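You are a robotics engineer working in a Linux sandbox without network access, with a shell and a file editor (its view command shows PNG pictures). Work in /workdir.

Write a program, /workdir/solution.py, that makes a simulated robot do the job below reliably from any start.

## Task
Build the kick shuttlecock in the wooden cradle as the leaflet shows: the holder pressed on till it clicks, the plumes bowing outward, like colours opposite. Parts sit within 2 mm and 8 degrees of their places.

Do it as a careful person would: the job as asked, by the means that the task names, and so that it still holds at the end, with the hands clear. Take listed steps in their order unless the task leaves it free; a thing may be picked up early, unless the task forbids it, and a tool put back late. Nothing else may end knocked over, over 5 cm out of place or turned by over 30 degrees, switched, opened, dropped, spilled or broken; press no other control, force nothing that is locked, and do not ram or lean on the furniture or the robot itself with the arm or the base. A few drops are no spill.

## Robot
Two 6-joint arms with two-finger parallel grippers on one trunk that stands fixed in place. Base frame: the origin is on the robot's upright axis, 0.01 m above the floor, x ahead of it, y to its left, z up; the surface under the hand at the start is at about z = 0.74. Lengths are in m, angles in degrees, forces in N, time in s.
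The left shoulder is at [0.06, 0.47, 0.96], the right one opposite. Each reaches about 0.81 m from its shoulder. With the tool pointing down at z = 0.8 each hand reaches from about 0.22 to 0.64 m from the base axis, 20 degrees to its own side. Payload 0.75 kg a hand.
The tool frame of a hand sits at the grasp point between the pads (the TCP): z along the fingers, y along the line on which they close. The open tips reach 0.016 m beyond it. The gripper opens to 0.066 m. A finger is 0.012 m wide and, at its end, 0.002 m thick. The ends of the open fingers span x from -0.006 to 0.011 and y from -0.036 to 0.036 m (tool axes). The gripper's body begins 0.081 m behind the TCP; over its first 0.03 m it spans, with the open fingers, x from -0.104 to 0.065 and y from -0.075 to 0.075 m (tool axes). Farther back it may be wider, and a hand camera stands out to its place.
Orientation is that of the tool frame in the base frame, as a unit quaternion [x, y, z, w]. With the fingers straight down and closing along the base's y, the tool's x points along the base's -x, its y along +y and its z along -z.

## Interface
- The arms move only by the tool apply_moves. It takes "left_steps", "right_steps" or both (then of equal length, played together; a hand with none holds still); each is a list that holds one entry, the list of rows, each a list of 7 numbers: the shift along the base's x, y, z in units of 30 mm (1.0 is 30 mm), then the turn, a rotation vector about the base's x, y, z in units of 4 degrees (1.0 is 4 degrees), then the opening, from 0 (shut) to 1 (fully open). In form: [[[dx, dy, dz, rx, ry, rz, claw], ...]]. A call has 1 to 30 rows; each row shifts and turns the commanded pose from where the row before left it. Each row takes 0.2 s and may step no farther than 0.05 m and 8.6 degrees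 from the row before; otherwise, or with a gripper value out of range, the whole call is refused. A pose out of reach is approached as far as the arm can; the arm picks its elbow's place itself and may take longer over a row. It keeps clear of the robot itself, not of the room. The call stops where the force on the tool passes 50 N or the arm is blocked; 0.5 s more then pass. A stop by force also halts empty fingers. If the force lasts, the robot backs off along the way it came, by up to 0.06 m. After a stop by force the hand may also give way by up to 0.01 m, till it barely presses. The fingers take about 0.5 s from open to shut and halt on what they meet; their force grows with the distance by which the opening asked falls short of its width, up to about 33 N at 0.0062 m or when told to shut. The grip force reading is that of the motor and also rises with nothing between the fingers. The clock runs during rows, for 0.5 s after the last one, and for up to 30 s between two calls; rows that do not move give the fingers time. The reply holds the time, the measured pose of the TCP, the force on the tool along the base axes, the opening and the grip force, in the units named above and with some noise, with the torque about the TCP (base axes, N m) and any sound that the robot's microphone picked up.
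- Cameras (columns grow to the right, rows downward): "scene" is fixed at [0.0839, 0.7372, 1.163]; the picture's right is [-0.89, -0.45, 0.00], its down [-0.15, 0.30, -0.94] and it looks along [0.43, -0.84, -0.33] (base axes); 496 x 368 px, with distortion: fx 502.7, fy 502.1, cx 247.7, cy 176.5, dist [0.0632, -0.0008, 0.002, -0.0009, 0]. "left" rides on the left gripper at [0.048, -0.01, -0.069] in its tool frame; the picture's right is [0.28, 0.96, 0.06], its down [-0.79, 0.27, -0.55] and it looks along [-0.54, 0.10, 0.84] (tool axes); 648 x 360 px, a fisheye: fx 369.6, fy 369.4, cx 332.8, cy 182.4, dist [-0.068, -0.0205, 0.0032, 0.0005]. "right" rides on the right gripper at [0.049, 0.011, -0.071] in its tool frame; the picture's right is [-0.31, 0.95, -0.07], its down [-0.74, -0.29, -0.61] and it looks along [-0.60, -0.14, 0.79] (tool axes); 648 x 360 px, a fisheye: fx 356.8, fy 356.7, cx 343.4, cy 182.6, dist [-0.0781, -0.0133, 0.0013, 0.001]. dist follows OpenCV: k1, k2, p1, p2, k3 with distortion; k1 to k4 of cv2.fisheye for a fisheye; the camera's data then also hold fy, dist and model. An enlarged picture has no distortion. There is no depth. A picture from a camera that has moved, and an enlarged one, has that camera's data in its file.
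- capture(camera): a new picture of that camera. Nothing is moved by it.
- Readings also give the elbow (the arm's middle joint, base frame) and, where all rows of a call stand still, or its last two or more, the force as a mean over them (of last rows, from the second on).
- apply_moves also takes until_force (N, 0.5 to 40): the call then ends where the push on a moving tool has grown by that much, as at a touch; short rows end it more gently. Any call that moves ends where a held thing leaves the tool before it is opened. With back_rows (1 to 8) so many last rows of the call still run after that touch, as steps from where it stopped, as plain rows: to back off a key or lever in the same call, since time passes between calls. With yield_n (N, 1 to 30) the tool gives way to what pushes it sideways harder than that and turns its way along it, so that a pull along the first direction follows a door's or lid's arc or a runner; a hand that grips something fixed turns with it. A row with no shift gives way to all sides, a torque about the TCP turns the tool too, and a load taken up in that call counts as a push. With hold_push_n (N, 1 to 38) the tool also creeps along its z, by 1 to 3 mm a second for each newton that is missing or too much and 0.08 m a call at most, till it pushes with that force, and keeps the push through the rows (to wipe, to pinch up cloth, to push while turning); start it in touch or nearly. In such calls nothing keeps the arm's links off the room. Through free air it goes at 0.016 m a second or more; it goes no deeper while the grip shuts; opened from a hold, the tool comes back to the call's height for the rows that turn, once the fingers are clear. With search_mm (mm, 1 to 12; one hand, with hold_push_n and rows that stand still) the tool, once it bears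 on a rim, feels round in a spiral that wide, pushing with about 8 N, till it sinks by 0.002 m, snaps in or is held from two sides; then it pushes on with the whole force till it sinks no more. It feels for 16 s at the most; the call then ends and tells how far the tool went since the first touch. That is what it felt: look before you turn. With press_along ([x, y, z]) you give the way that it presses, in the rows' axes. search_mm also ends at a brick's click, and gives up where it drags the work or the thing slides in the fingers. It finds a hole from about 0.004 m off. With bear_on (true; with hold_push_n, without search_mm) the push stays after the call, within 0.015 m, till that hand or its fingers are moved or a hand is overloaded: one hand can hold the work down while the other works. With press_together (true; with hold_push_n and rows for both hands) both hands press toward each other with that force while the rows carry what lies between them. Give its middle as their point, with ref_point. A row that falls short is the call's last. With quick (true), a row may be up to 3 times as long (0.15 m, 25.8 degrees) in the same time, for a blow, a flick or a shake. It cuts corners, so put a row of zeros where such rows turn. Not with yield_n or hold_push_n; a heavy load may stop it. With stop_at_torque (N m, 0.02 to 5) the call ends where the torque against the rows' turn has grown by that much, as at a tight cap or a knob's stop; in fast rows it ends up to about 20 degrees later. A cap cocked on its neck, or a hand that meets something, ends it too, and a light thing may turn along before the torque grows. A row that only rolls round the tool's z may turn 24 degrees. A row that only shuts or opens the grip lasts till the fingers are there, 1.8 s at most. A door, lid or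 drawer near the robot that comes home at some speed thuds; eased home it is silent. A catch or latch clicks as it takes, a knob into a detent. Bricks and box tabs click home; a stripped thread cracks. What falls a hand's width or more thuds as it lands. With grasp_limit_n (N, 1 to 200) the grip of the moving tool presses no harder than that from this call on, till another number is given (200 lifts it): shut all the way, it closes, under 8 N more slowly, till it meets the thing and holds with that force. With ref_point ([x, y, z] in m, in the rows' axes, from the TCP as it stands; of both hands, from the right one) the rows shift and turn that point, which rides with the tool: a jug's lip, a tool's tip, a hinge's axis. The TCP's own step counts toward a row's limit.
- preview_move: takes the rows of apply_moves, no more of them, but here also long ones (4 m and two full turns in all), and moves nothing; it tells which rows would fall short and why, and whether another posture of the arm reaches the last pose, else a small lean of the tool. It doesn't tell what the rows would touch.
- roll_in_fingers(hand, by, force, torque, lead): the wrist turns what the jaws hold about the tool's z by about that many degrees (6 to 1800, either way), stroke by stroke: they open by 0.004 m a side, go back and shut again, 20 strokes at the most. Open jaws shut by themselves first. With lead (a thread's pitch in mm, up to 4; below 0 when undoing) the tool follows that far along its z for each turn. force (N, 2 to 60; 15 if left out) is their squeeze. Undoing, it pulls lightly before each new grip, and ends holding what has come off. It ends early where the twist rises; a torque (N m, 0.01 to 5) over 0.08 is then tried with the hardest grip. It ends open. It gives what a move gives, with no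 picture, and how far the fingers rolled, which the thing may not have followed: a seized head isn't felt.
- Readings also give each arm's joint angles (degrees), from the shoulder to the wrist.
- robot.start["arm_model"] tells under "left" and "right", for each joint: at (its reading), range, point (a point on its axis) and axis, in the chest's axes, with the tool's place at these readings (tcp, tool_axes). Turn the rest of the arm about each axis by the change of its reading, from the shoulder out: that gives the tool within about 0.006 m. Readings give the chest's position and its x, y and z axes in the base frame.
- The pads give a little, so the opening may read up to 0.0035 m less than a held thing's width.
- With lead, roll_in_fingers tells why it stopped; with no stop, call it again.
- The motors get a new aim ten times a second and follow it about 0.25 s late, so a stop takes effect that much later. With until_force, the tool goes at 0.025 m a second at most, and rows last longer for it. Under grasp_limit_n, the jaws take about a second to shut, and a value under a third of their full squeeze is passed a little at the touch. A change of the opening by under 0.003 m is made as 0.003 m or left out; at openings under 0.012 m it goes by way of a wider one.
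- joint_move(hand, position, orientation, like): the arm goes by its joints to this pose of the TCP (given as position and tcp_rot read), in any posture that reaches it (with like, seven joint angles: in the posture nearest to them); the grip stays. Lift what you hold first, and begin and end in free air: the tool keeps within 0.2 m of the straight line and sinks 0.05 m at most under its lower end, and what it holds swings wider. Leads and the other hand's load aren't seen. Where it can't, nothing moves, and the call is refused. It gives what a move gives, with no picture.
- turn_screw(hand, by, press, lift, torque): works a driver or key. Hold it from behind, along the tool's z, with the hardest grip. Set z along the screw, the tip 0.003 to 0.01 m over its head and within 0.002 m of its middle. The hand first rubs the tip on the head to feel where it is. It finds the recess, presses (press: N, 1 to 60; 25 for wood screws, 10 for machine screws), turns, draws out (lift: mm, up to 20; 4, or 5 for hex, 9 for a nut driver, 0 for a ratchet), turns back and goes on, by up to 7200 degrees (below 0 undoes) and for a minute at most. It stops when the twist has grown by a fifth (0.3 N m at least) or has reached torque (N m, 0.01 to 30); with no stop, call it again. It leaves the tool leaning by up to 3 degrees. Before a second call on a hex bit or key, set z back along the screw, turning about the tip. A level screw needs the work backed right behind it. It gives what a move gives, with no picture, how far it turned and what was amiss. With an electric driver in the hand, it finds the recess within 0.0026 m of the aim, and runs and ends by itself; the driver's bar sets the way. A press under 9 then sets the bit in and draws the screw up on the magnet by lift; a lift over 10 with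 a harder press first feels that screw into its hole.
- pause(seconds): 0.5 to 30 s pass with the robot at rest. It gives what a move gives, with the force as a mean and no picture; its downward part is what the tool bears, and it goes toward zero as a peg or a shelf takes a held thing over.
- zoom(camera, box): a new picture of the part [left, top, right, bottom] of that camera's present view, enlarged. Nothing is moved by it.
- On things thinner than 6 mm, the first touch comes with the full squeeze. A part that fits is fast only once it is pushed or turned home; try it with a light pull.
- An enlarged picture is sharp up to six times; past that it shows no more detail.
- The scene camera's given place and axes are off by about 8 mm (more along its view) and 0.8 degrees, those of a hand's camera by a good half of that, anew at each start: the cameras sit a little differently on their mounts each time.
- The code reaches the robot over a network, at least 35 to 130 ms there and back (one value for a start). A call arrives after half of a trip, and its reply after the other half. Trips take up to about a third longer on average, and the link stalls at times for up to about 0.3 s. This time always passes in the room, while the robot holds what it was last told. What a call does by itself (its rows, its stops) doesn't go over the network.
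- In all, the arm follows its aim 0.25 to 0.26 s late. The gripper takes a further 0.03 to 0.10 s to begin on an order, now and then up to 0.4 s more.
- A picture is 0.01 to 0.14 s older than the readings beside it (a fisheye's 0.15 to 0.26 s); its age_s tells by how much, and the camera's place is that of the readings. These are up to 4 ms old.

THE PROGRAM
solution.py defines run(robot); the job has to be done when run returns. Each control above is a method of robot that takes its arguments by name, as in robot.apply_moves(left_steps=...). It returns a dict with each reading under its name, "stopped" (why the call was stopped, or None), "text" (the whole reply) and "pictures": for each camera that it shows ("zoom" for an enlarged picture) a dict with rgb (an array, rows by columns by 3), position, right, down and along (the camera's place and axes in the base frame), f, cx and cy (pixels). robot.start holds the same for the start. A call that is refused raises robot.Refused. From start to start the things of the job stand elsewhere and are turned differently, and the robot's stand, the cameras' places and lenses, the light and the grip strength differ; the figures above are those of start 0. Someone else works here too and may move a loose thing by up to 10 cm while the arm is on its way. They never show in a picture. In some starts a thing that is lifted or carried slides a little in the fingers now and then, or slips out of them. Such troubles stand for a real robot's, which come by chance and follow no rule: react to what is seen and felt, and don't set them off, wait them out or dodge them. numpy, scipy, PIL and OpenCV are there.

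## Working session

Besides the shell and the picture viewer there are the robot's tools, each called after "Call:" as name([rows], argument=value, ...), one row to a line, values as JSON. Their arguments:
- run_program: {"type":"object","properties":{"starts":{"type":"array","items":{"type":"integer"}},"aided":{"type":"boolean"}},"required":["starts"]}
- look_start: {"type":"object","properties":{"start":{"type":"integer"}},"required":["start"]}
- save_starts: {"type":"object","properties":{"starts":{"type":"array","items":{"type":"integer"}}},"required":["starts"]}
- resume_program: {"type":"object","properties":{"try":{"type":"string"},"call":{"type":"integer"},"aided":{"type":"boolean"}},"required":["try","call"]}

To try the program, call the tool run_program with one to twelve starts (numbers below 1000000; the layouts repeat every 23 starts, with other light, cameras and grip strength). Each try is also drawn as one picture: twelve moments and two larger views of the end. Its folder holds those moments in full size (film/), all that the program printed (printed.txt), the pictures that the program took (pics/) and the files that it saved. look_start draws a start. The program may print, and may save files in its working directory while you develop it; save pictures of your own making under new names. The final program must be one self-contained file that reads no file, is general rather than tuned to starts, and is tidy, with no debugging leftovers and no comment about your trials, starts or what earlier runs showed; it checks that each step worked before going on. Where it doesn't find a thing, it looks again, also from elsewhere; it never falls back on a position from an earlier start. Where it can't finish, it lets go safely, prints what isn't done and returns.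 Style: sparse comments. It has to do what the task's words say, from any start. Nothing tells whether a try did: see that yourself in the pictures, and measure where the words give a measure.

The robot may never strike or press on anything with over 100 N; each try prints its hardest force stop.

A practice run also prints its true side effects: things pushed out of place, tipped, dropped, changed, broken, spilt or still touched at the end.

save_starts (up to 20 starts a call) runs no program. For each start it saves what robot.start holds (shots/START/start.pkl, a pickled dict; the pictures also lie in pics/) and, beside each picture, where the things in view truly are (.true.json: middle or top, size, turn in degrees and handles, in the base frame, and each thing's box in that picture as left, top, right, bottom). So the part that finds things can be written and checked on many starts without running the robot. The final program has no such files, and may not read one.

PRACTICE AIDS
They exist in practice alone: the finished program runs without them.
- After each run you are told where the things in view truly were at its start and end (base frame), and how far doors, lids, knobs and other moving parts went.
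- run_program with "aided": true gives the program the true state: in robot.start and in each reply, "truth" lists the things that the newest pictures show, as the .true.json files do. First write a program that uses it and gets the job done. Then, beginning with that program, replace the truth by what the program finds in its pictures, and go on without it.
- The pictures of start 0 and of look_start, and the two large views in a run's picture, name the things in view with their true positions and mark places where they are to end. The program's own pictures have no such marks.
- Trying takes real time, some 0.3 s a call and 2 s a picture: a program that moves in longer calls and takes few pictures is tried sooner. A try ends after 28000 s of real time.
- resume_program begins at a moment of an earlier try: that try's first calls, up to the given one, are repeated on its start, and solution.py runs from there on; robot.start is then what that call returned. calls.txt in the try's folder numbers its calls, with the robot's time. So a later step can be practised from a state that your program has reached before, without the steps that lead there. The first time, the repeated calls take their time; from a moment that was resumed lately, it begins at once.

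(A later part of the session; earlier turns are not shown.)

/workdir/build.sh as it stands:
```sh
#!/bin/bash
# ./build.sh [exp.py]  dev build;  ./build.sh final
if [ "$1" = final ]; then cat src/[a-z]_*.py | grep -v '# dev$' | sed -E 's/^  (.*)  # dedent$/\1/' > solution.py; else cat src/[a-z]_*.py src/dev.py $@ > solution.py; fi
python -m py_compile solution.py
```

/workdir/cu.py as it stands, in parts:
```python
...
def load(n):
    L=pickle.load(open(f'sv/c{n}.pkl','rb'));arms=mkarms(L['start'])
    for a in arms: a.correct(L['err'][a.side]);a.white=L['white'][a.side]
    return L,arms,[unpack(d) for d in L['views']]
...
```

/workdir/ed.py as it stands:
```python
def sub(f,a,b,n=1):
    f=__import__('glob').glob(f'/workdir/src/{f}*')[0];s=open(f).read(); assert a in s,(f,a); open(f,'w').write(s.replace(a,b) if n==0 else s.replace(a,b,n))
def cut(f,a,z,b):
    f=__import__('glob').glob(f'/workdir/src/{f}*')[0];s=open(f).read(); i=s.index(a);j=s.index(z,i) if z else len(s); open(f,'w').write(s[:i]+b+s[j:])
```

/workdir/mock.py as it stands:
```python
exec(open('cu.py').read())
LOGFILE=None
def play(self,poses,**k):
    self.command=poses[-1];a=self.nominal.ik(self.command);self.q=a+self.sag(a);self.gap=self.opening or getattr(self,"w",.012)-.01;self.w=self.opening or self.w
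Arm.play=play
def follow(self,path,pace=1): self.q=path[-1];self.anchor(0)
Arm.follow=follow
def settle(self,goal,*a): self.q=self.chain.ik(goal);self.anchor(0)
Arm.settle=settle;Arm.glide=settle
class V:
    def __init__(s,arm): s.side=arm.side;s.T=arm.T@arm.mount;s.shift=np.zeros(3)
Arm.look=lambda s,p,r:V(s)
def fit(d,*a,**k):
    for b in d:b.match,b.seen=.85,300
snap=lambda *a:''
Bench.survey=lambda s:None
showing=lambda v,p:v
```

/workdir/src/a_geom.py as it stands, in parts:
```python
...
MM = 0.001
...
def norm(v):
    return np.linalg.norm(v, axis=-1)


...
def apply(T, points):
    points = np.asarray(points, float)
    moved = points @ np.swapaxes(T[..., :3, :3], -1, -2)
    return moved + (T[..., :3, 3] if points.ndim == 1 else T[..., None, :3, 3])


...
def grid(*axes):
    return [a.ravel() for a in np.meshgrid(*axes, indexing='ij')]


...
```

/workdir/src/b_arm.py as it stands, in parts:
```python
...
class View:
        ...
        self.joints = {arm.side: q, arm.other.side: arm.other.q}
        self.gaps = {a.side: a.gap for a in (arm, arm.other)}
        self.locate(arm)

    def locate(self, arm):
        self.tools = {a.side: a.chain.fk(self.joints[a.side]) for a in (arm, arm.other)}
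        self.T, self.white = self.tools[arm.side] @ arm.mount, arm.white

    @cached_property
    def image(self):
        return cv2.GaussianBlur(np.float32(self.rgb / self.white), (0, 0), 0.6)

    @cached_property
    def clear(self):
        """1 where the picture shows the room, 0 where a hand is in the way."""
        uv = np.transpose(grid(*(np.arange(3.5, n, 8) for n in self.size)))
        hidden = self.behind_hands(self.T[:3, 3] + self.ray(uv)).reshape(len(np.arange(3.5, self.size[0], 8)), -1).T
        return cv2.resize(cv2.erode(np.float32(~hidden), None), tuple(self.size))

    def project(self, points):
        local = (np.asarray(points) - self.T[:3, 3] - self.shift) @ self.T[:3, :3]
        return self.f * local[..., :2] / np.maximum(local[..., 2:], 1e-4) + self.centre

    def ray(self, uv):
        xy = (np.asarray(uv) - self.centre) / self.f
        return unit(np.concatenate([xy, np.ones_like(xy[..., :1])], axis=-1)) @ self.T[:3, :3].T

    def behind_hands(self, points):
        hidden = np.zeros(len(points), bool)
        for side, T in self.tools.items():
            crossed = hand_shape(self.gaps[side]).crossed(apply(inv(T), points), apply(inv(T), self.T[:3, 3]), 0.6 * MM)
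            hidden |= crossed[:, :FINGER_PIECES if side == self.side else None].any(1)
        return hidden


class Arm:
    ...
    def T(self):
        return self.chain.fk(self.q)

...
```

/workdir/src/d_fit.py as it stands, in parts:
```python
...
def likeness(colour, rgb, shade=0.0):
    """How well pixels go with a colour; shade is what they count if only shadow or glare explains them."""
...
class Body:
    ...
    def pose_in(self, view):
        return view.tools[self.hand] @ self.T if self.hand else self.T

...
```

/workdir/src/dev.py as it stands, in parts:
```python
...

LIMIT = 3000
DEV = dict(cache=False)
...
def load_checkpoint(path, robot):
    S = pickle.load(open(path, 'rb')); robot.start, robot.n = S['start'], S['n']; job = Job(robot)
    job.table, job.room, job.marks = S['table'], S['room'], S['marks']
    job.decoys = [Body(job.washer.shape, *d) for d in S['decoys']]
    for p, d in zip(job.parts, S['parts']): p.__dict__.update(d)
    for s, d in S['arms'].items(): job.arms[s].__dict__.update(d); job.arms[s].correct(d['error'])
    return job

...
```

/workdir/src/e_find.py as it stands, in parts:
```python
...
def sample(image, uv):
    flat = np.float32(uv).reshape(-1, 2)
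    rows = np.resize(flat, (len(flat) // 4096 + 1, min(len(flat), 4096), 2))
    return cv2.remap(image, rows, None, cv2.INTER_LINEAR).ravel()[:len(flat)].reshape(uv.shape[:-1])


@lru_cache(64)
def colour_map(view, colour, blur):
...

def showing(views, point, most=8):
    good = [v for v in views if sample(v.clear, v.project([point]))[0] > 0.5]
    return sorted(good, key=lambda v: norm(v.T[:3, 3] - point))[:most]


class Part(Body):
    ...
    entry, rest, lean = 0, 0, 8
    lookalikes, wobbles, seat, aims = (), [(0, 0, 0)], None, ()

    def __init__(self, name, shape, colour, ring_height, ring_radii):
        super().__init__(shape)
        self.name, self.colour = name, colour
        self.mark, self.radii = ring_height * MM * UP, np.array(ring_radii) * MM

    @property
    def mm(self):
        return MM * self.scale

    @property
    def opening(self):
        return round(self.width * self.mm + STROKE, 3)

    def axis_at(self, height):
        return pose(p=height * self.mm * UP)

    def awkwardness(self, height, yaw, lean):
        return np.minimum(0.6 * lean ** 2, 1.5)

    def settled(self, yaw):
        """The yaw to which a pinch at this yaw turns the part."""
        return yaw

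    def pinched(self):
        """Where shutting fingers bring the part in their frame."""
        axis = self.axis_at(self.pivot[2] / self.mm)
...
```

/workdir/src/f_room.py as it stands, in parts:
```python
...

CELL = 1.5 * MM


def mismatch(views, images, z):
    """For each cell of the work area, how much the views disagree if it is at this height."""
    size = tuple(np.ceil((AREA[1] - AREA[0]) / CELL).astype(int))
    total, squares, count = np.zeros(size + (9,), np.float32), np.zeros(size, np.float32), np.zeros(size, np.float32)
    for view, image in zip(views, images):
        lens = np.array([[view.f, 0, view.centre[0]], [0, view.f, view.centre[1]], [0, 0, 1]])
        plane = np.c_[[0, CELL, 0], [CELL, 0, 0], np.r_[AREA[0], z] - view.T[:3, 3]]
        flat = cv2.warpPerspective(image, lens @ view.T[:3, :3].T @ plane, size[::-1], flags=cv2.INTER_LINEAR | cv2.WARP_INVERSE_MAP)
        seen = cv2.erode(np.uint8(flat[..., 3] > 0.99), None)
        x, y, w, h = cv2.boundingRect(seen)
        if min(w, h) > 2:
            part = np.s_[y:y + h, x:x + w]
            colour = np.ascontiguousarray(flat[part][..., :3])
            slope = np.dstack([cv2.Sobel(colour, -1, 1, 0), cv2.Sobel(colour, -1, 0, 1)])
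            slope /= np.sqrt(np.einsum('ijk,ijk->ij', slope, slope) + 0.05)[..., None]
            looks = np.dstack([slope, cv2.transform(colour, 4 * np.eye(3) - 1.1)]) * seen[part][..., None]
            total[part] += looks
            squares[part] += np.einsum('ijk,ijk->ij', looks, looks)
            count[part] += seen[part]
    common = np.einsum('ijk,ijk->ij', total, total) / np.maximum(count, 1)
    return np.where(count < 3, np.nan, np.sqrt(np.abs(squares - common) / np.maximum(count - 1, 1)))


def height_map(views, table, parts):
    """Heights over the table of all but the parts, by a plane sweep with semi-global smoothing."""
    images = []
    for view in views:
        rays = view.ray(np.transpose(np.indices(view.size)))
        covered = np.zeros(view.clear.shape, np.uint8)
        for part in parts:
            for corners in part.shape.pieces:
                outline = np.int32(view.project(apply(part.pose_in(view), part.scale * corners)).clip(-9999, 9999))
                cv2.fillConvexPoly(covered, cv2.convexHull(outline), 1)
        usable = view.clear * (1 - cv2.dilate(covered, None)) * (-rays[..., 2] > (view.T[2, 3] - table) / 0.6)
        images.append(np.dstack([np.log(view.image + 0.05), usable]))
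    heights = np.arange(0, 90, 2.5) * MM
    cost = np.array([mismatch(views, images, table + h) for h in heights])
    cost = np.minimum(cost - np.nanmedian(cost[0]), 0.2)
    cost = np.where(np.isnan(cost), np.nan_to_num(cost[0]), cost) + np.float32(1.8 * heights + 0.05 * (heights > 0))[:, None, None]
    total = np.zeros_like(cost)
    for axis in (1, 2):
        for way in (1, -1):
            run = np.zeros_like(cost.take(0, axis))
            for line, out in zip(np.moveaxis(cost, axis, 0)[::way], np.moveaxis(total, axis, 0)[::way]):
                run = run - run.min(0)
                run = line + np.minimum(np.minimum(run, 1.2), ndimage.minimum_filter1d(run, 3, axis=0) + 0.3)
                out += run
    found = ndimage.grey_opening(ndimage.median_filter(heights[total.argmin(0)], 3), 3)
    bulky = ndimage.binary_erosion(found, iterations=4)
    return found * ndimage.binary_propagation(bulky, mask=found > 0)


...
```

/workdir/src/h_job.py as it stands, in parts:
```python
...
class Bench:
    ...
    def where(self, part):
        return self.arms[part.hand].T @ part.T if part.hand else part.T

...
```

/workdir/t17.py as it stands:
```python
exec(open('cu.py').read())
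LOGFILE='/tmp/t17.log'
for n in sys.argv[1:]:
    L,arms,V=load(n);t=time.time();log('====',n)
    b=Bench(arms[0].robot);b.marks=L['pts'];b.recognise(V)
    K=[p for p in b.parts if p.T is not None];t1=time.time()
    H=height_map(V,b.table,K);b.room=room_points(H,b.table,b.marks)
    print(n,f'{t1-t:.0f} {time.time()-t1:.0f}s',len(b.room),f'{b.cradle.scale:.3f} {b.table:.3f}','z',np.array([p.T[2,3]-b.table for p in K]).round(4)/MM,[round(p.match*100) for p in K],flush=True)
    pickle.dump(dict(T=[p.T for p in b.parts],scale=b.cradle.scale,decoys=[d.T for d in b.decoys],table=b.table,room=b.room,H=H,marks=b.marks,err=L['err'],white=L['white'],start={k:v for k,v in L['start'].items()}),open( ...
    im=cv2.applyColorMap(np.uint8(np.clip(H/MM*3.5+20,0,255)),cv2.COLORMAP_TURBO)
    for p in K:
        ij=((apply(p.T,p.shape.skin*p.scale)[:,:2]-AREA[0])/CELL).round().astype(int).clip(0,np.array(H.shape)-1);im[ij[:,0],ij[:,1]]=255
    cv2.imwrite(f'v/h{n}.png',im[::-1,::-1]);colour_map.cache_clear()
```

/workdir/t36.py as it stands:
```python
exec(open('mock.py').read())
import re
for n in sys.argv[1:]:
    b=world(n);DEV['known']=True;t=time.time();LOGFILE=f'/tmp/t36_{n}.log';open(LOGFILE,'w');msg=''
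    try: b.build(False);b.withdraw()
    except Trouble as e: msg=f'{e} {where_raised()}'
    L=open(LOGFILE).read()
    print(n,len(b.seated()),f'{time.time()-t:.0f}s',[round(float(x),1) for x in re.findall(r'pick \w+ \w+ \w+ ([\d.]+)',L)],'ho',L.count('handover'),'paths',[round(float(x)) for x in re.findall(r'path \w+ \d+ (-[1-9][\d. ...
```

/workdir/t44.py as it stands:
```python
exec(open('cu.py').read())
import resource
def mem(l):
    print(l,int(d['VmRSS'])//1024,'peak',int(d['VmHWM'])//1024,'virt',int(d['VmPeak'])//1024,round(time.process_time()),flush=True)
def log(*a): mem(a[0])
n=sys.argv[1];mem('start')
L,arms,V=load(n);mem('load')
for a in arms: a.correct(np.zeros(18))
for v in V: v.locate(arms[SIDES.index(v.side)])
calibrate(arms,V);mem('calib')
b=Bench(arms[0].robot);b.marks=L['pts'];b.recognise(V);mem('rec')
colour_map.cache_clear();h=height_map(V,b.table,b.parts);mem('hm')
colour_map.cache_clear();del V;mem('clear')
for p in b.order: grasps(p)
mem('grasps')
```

Call:
run_program(starts=[3,2,10,4,9,12,13,16])

```text
start 3: the simulator could not run this start; take another

start 2: the program ran to its end; ended at 1260 s after 636 calls; force stops 0; side effects: none; picture: runs/038_start2/film.png
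truly, at the start (base frame, m): rubber foot middle [0.503, 0.018, 0.762], turned -94.0 degrees; steel washer middle [0.465, 0.093, 0.768], turned 125.0 degrees; red disc middle [0.398, 0.092, 0.768], turned 106.0 degrees; yellow disc middle [0.533, 0.095, 0.768], turned 99.0 degrees; pink plume middle [0.586, -0.189, 0.755], turned 61.0 degrees; green plume middle [0.265, -0.129, 0.755], turned 133.0 degrees; pink plume middle [0.34, 0.03, 0.755], turned -150.0 degrees; green plume middle [0.49, -0.072, 0.755], turned 81.0 degrees; feather holder middle [0.3, 0.106, 0.762], turned 52.0 degrees; feather block middle [0.398, -0.156, 0.76], turned -98.0 degrees; peg board middle [0.471, 0.093, 0.761], turned -89.0 degrees; tension disc middle [0.567, 0.215, 0.769], turned 95.0 degrees; tension disc middle [0.562, 0.276, 0.769], turned 95.0 degrees; tension buffer middle [0.634, 0.221, 0.764], turned 95.0 degrees; brass pillar middle [0.629, 0.282, 0.773], turned 95.0 degrees; parts board middle [0.636, 0.252, 0.762], turned -85.0 degrees
truly, at the end (base frame, m): rubber foot middle [0.438, -0.014, 0.774], turned -115.0 degrees; steel washer middle [0.439, -0.014, 0.772], turned 66.0 degrees; red disc middle [0.439, -0.014, 0.774], turned 46.0 degrees; yellow disc middle [0.439, -0.014, 0.776], turned 101.0 degrees; pink plume middle [0.43, -0.042, 0.846], turned -103.0 degrees; green plume middle [0.467, -0.017, 0.846], turned -13.0 degrees; pink plume middle [0.448, 0.013, 0.846], turned 77.0 degrees; green plume middle [0.41, -0.008, 0.846], turned 167.0 degrees; feather holder middle [0.438, -0.014, 0.79], turned -13.0 degrees; folded red t-shirt middle [0.489, -0.424, 0.781], turned -96.0 degrees; folded red t-shirt middle [0.492, -0.421, 0.76], turned -99.0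 degrees; tension disc middle [0.562, 0.276, 0.769], turned 95.0 degrees
The shuttlecock is built.

start 10: the simulator could not run this start; take another

start 4: the simulator could not run this start; take another

start 9: the simulator could not run this start; take another

start 12: the simulator could not run this start; take another

start 13: the simulator could not run this start; take another

start 16: the simulator could not run this start; take another
```

```bash
cd /workdir; ls -d runs/038*; for d in runs/038*; do echo $d; ls $d | wc -l; tail -2 $d/log.txt | cut -c1-150; tail -1 $d/times.txt; done; free -m; df -h /workdir /tmp | tail -2; ps aux --sort=-rss | head -5 | cut -c1-150
```

```text
runs/038_start10
runs/038_start12
runs/038_start13
runs/038_start16
runs/038_start2
runs/038_start3
runs/038_start4
runs/038_start9
runs/038_start10
6
[202] yellow disc [0.88 0.22]
[771] pink plume [0.85 0.81]
50 zoom 77.2 0.8 None 1.4
runs/038_start12
6
[770] green plume [0.85 0.83]
[779] steel washer [0.85 0.82 0.82 0.36 0.36 0.32]
50 zoom 76.2 0.7 None 1.4
runs/038_start13
6
[759] green plume [0.78 0.74]
[769] steel washer [0.87 0.83 0.82 0.35 0.32]
50 zoom 76.0 0.7 None 1.4
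runs/038_start16
6
[213] green plume [0.83 0.8 ]
[226] steel washer [0.85 0.78 0.78 0.3  0.25 0.25]
50 zoom 78.5 0.9 None 1.3
runs/038_start2
285
[2220] CHECKPOINT 635 survey 2 of 22 views
[2220] CHECKPOINT 635 done pink plume
636 apply_moves 2220.0 6.3 1259.7 221.4
runs/038_start3
6
[201] green plume [0.87 0.76]
[217] steel washer [0.87 0.85 0.83 0.41 0.15 0.14]
50 zoom 82.5 1.0 None 1.3
runs/038_start4
6
[770] red disc [0.83]
[777] yellow disc [0.83]
50 zoom 76.3 0.7 None 1.4
runs/038_start9
6
[214] green plume [0.82 0.8 ]
[227] steel washer [0.85 0.83 0.82 0.43 0.34 0.27]
50 zoom 79.5 0.9 None 1.4
               total        used        free      shared  buff/cache   available
Mem:            3984         353        3422          13         440        3631
Swap:              0           0           0
/dev/vda        252G  7.5G   74G  10% /
/dev/vda        252G  7.5G   74G  10% /
USER       PID %CPU %MEM    VSZ   RSS TTY      STAT START   TIME COMMAND
root         1  0.3  0.3  66412 14324 ?        S<Ll Jan04   3:13 /process_api --firecracker-init --addr 0.0.0.0:2024 --max-ws-buffer-size 32768 --bloc
agent    31363  0.0  0.1   7112  4208 ?        R    04:11   0:00 ps aux --sort=-rss
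agent      450  0.0  0.0   6292  3536 ?        Ss   Jan04   0:00 bash /dev/fd/3
```

```bash
cd /workdir; for d in runs/037* runs/038*; do echo $d $(stat -c '%w' $d/times.txt | cut -c12-19) $(stat -c '%y' $d/log.txt | cut -c12-19) $(stat -c '%y' $d | cut -c12-19); done; ls runs/038_start3; head -12 runs/038_start2/log.txt | cut -c1-60; sed -n 49,53p runs/038_start2/times.txt
```

```text
runs/037_start0 01:40:36 02:17:13 02:17:51
runs/037_start1 01:40:03 02:13:44 02:14:18
runs/037_start10 01:40:02 01:47:09 01:47:29
runs/037_start2 01:39:57 01:42:47 01:46:57
runs/037_start5 01:39:57 02:10:51 02:11:20
runs/037_start6 01:40:33 02:09:54 02:10:18
runs/037_start7 01:40:32 02:12:04 02:12:32
runs/037_start8 01:40:33 02:09:34 02:10:05
runs/038_start10 03:34:08 03:46:57 03:36:06
runs/038_start12 03:34:07 03:47:05 03:36:05
runs/038_start13 03:34:10 03:46:57 03:36:05
runs/038_start16 03:33:39 03:37:23 03:35:19
runs/038_start2 03:33:38 04:10:35 04:11:04
runs/038_start3 03:33:37 03:37:12 03:35:18
runs/038_start4 03:34:08 03:47:03 03:36:41
runs/038_start9 03:33:40 03:37:25 03:35:30
log.txt
moves.pkl
pics
printed.txt
solution.py
times.txt
[119] left [-0.2   0.27 -0.16 -0.8   1.64  0.81  0.77 -0.87 
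[120] right [ 0.7   0.44 -0.11 -1.   -1.41 -5.76 -0.77  0.87
[120] calib 355 0.683 [0.44 0.44 0.35 0.79 0.48 0.51]
[134] cradle [0.69 0.26]
[143] rubber foot [0.8]
[154] feather holder [0.8]
[161] red disc [0.78 0.21]
[170] yellow disc [0.88 0.25]
[191] pink plume [0.82 0.8 ]
[216] green plume [0.81 0.79]
[230] steel washer [0.86 0.84 0.82 0.37 0.18 0.18]
[814] CHECKPOINT 50 survey 1 of 24 views
49 apply_moves 80.4 1.8 109.1 1.3
50 zoom 82.2 1.1 None 1.4
51 apply_moves 815.5 2.3 114.2 106.3
52 apply_moves 817.8 0.9 115.9 106.3
53 apply_moves 818.8 2.8 121.6 106.3
```

```bash
cd /workdir; cp -r src old/src_038; grep -n "\.image\|\.clear\b" src/*.py | cut -c1-170; cat > /tmp/e.py <<'E'
from ed import *
cut('b_','''    @cached_property
    def image(self):''','''    def project(self''','''    @property
    @lru_cache(8)
    def image(self):
        return cv2.GaussianBlur(self.rgb / np.float32(self.white), (0, 0), 0.6)

    @cached_property
    def clear(self):
        """1 where the picture shows the room, 0 where a hand is in the way."""
        uv = np.transpose(grid(*(np.arange(3.5, n, 8) for n in self.size)))
        hidden = self.behind_hands(self.T[:3, 3] + self.ray(uv)).reshape(len(np.arange(3.5, self.size[0], 8)), -1).T
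        return cv2.resize(cv2.erode(np.uint8(~hidden), None), tuple(self.size))

''')
cut('e_','@lru_cache(64)','def showing','''@lru_cache(24)
def colour_map(view, colour):
    like = likeness(colour, view.image)
    if colour == 'white':
        pale = view.image.min(-1)
        ridge = cv2.morphologyEx(pale, cv2.MORPH_TOPHAT, np.ones((int(0.02 * view.f) * 2 + 1,) * 2))
        like *= np.clip(5 * ridge / (pale + 0.01) - 0.4, 0, 1)
    return np.uint8(255 * like)


@lru_cache(64)
def blurred_map(view, colour, blur):
    return cv2.GaussianBlur(colour_map(view, colour), (0, 0), blur * view.f) * view.clear


def evidence(views, colour, points, blur=0.002):
    """How much the views agree that these points of the room have this colour."""
    total = count = 0
    for view in views:
        uv = view.project(points)
        total, count = total + sample(blurred_map(view, colour, blur), uv), count + sample(view.clear, uv)
    return total / 255 / np.maximum(count + 0.3, 2.5)


''')
sub('e_','return cv2.remap(image, rows, None, cv2.INTER_LINEAR).ravel()','return np.float32(cv2.remap(image, rows, None, cv2.INTER_LINEAR)).ravel()')
sub('h_','''        colour_map.cache_clear()
''','''        colour_map.cache_clear()
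        blurred_map.cache_clear()
''')
sub('f_','flat[..., 3] > 0.99','flat[..., 3] == 255')
sub('f_','np.ascontiguousarray(flat[part][..., :3])','flat[part][..., :3] / np.float32(SHADES)')
sub('f_','CELL = 1.5 * MM\n','CELL = 1.5 * MM\nSHADES = 72\n')
cut('f_','def height_map','    found = ndimage','''def backdrop(view, table, parts):
    """A view's colours on a log scale, with a mask for what is near and neither a hand nor a part."""
    covered = np.zeros_like(view.clear)
    for part in parts:
        for corners in part.shape.pieces:
            outline = np.int32(view.project(apply(part.pose_in(view), part.scale * corners)).clip(-9999, 9999))
            cv2.fillConvexPoly(covered, cv2.convexHull(outline), 1)
    descent = cv2.resize(-view.ray(4 * np.transpose(np.indices(view.size // 4)))[..., 2], tuple(view.size))
    usable = view.clear * (1 - cv2.dilate(covered, None)) * (descent > (view.T[2, 3] - table) / 0.6)
    return np.dstack([cv2.convertScaleAbs(SHADES * np.log1p(20 * view.image)), 255 * usable])


def height_map(views, table, parts):
    """Heights over the table of all but the parts, by a plane sweep with semi-global smoothing."""
    images, heights = [backdrop(view, table, parts) for view in views], np.arange(0, 90, 2.5) * MM
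    flat = mismatch(views, images, table)
    usual = np.nanmedian(flat)
    flat[np.isnan(flat)] = usual
    cost, total = np.zeros((2, *flat.shape, len(heights)), np.float16)
    for k, h in enumerate(heights):
        layer = mismatch(views, images, table + h)
        cost[..., k] = np.minimum(np.where(np.isnan(layer), flat, layer) - usual, 0.2) + 1.8 * h + 0.05 * (h > 0)
    for axis in (0, 1):
        for way in (1, -1):
            run = np.zeros_like(cost.take(0, axis), np.float32)
            for line, out in zip(np.moveaxis(cost, axis, 0)[::way], np.moveaxis(total, axis, 0)[::way]):
                run = run - run.min(1, keepdims=True)
                run = line + np.minimum(np.minimum(run, 1.2), ndimage.minimum_filter1d(run, 3) + 0.3)
                out += run
''')
sub('f_','total.argmin(0)','total.argmin(2)')
sub('dev','''    job.table, job.room''','''    job.table, job.room''') if 0 else 0
E
PYTHONPATH=. python /tmp/e.py; ./build.sh; cp sv/w3.pkl /tmp/w3_old.pkl; export OMP_NUM_THREADS=1; sed -i 's/^colour_map.cache_clear();h=/colour_map.cache_clear();blurred_map.cache_clear();h=/' t44.py; sed -i 's/^L,arms,V=load(n);mem/L,arms,V=load(n);del L["views"];mem/' t44.py; python t44.py 10
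```

```text
src/d_fit.py:108:        rgb = cv2.remap(self.view.image, line, None, cv2.INTER_LINEAR, borderMode=cv2.BORDER_REPLICATE)
src/e_find.py:30:        return cv2.GaussianBlur(colour_map(view, colour, 0), (0, 0), blur * view.f) * view.clear
src/e_find.py:31:    like = likeness(colour, view.image)
src/e_find.py:33:        pale = view.image.min(-1)
src/e_find.py:44:        total, count = total + sample(colour_map(view, colour, blur), uv), count + sample(view.clear, uv)
src/e_find.py:49:    good = [v for v in views if sample(v.clear, v.project([point]))[0] > 0.5]
src/f_room.py:36:        covered = np.zeros(view.clear.shape, np.uint8)
src/f_room.py:41:        usable = view.clear * (1 - cv2.dilate(covered, None)) * (-rays[..., 2] > (view.T[2, 3] - table) / 0.6)
src/f_room.py:42:        images.append(np.dstack([np.log(view.image + 0.05), usable]))
start 93 peak 93 virt 405 0
load 128 peak 140 virt 449 0
left 167 peak 245 virt 611 14
right 172 peak 245 virt 611 14
calib 172 peak 245 virt 611 14
calib 172 peak 245 virt 611 14
cradle 251 peak 282 virt 675 21
rubber foot 269 peak 302 virt 694 23
feather holder 283 peak 316 virt 709 26
red disc 288 peak 321 virt 714 28
yellow disc 288 peak 321 virt 714 30
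pink plume 289 peak 321 virt 714 34
green plume 305 peak 338 virt 731 39
steel washer 305 peak 338 virt 731 41
rec 305 peak 338 virt 731 43
hm 306 peak 341 virt 732 50
clear 306 peak 341 virt 732 50
grasps 322 peak 341 virt 732 53
```

```bash
cd /workdir; export OMP_NUM_THREADS=1; mkdir -p /tmp/oldw; cp sv/w*.pkl /tmp/oldw/; (python t17.py 0 1 2 3 4 5 6 7 8 9 > /tmp/a1 &  python t17.py 10 12 13 14 15 16 17 18 19 > /tmp/a2; wait); cat > t47.py <<'E'
import pickle,numpy as np
for n in [*range(11),*range(12,20)]:
    a,b=[pickle.load(open(f'{d}/w{n}.pkl','rb')) for d in ('/tmp/oldw','sv')]
    d=[min(np.linalg.norm(T[:3,3]-U[:3,3]) for U in a['T'])*1000 if T is not None else 999 for T in b['T']]
    D=b['H']-a['H'];print(n,round(max(d),1),len(b['decoys']),'H+',(D>.006).sum(),'H-',(D<-.006).sum(),(a['H']>0).sum(),end=' | ')
E
python t47.py; cut -c1-14 /tmp/a1 | tr '\n' ' '
```

```text
0 0.1 2 H+ 896 H- 1372 39491 | 1 0.2 2 H+ 799 H- 1476 52219 | 2 0.3 2 H+ 747 H- 1321 56183 | 3 0.0 2 H+ 1857 H- 359 42651 | 4 0.2 2 H+ 1772 H- 1499 38202 | 5 0.2 2 H+ 877 H- 761 48809 | 6 2.1 2 H+ 831 H- 963 55091 | 7 0.1 2 H+ 1228 H- 1152 42557 | 8 0.3 2 H+ 1226 H- 716 40399 | 9 0.3 2 H+ 786 H- 1325 49148 | 10 0.2 2 H+ 1144 H- 1408 59980 | 12 0.4 2 H+ 1353 H- 534 38364 | 13 0.3 2 H+ 939 H- 782 54137 | 14 0.4 2 H+ 1350 H- 1445 50294 | 15 0.3 2 H+ 902 H- 634 36320 | 16 0.3 2 H+ 1118 H- 561 36613 | 17 0.1 2 H+ 1397 H- 653 35602 | 18 0.2 2 H+ 1775 H- 1528 48062 | 19 0.4 2 H+ 1232 H- 1197 44168 | 0 30 7s 29736  1 26 7s 41722  2 25 7s 52622  3 26 7s 34034  4 26 7s 39999  5 26 7s 39882  6 28 6s 42315  7 27 6s 34000  8 24 6s 34557  9 22 6s 39237  
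```

```bash
cd /workdir; export OMP_NUM_THREADS=1; (/usr/bin/time -f %MkB python t36.py 3 2>&1 || true) | tail -3; cat >> t36.py <<'E'
import resource;print(resource.getrusage(0).ru_maxrss//1024,'MB')
E
python t36.py 3 & python t36.py 10; wait
```

```text
bash: line 479: /usr/bin/time: No such file or directory
10 9 57s [0.4, 0.8, 0.7, 0.9, 0.5, 0.8, 4.4, 5.8, 13.4] ho 4 paths [-1, -1] 
151 MB
3 9 62s [1.0, 0.5, 0.6, 0.5, 0.3, 0.9, 3.2, 11.3, 15.8] ho 3 paths [-3, -1, -2] 
151 MB
```

```bash
cd /workdir; python - <<'E'
import pickle,numpy as np,cv2
rows=[]
for n in (4,18):
    a,b=[pickle.load(open(f'{d}/w{n}.pkl','rb')) for d in ('/tmp/oldw','sv')]
    rows.append(np.hstack([cv2.applyColorMap(np.uint8(np.clip(x['H']*3500+20,0,255)),cv2.COLORMAP_TURBO)[::-1,::-1] for x in (a,b)]))
cv2.imwrite('/tmp/m.png',cv2.resize(np.vstack(rows),None,fx=.75,fy=.75,interpolation=cv2.INTER_AREA))
E
```

```text
(no output)
```

View /tmp/m.png

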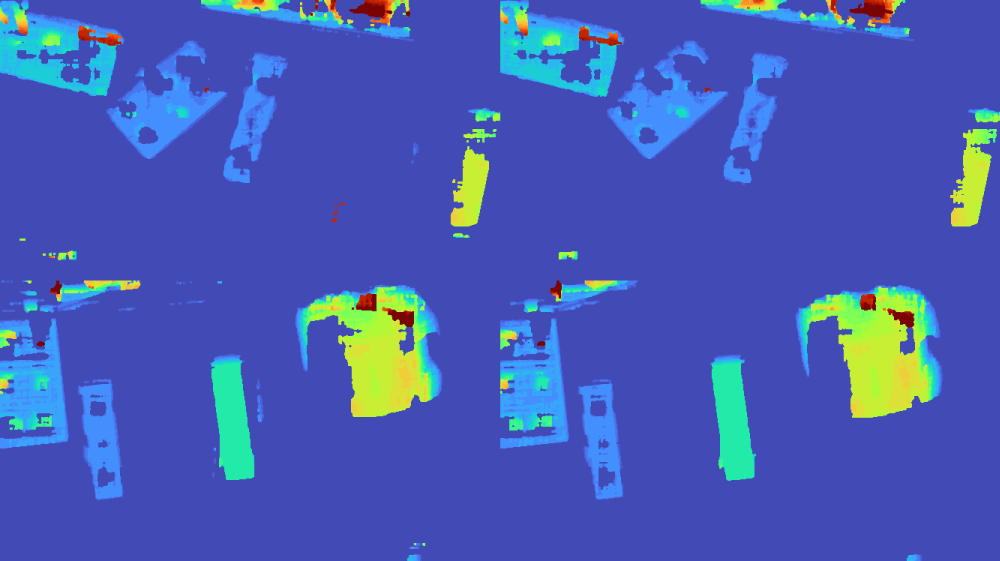

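```bash
cd /workdir; sed -i 's/^LIMIT = 3000/LIMIT = 4200/' src/dev.py; ./build.sh
```

```text
(no output)
```

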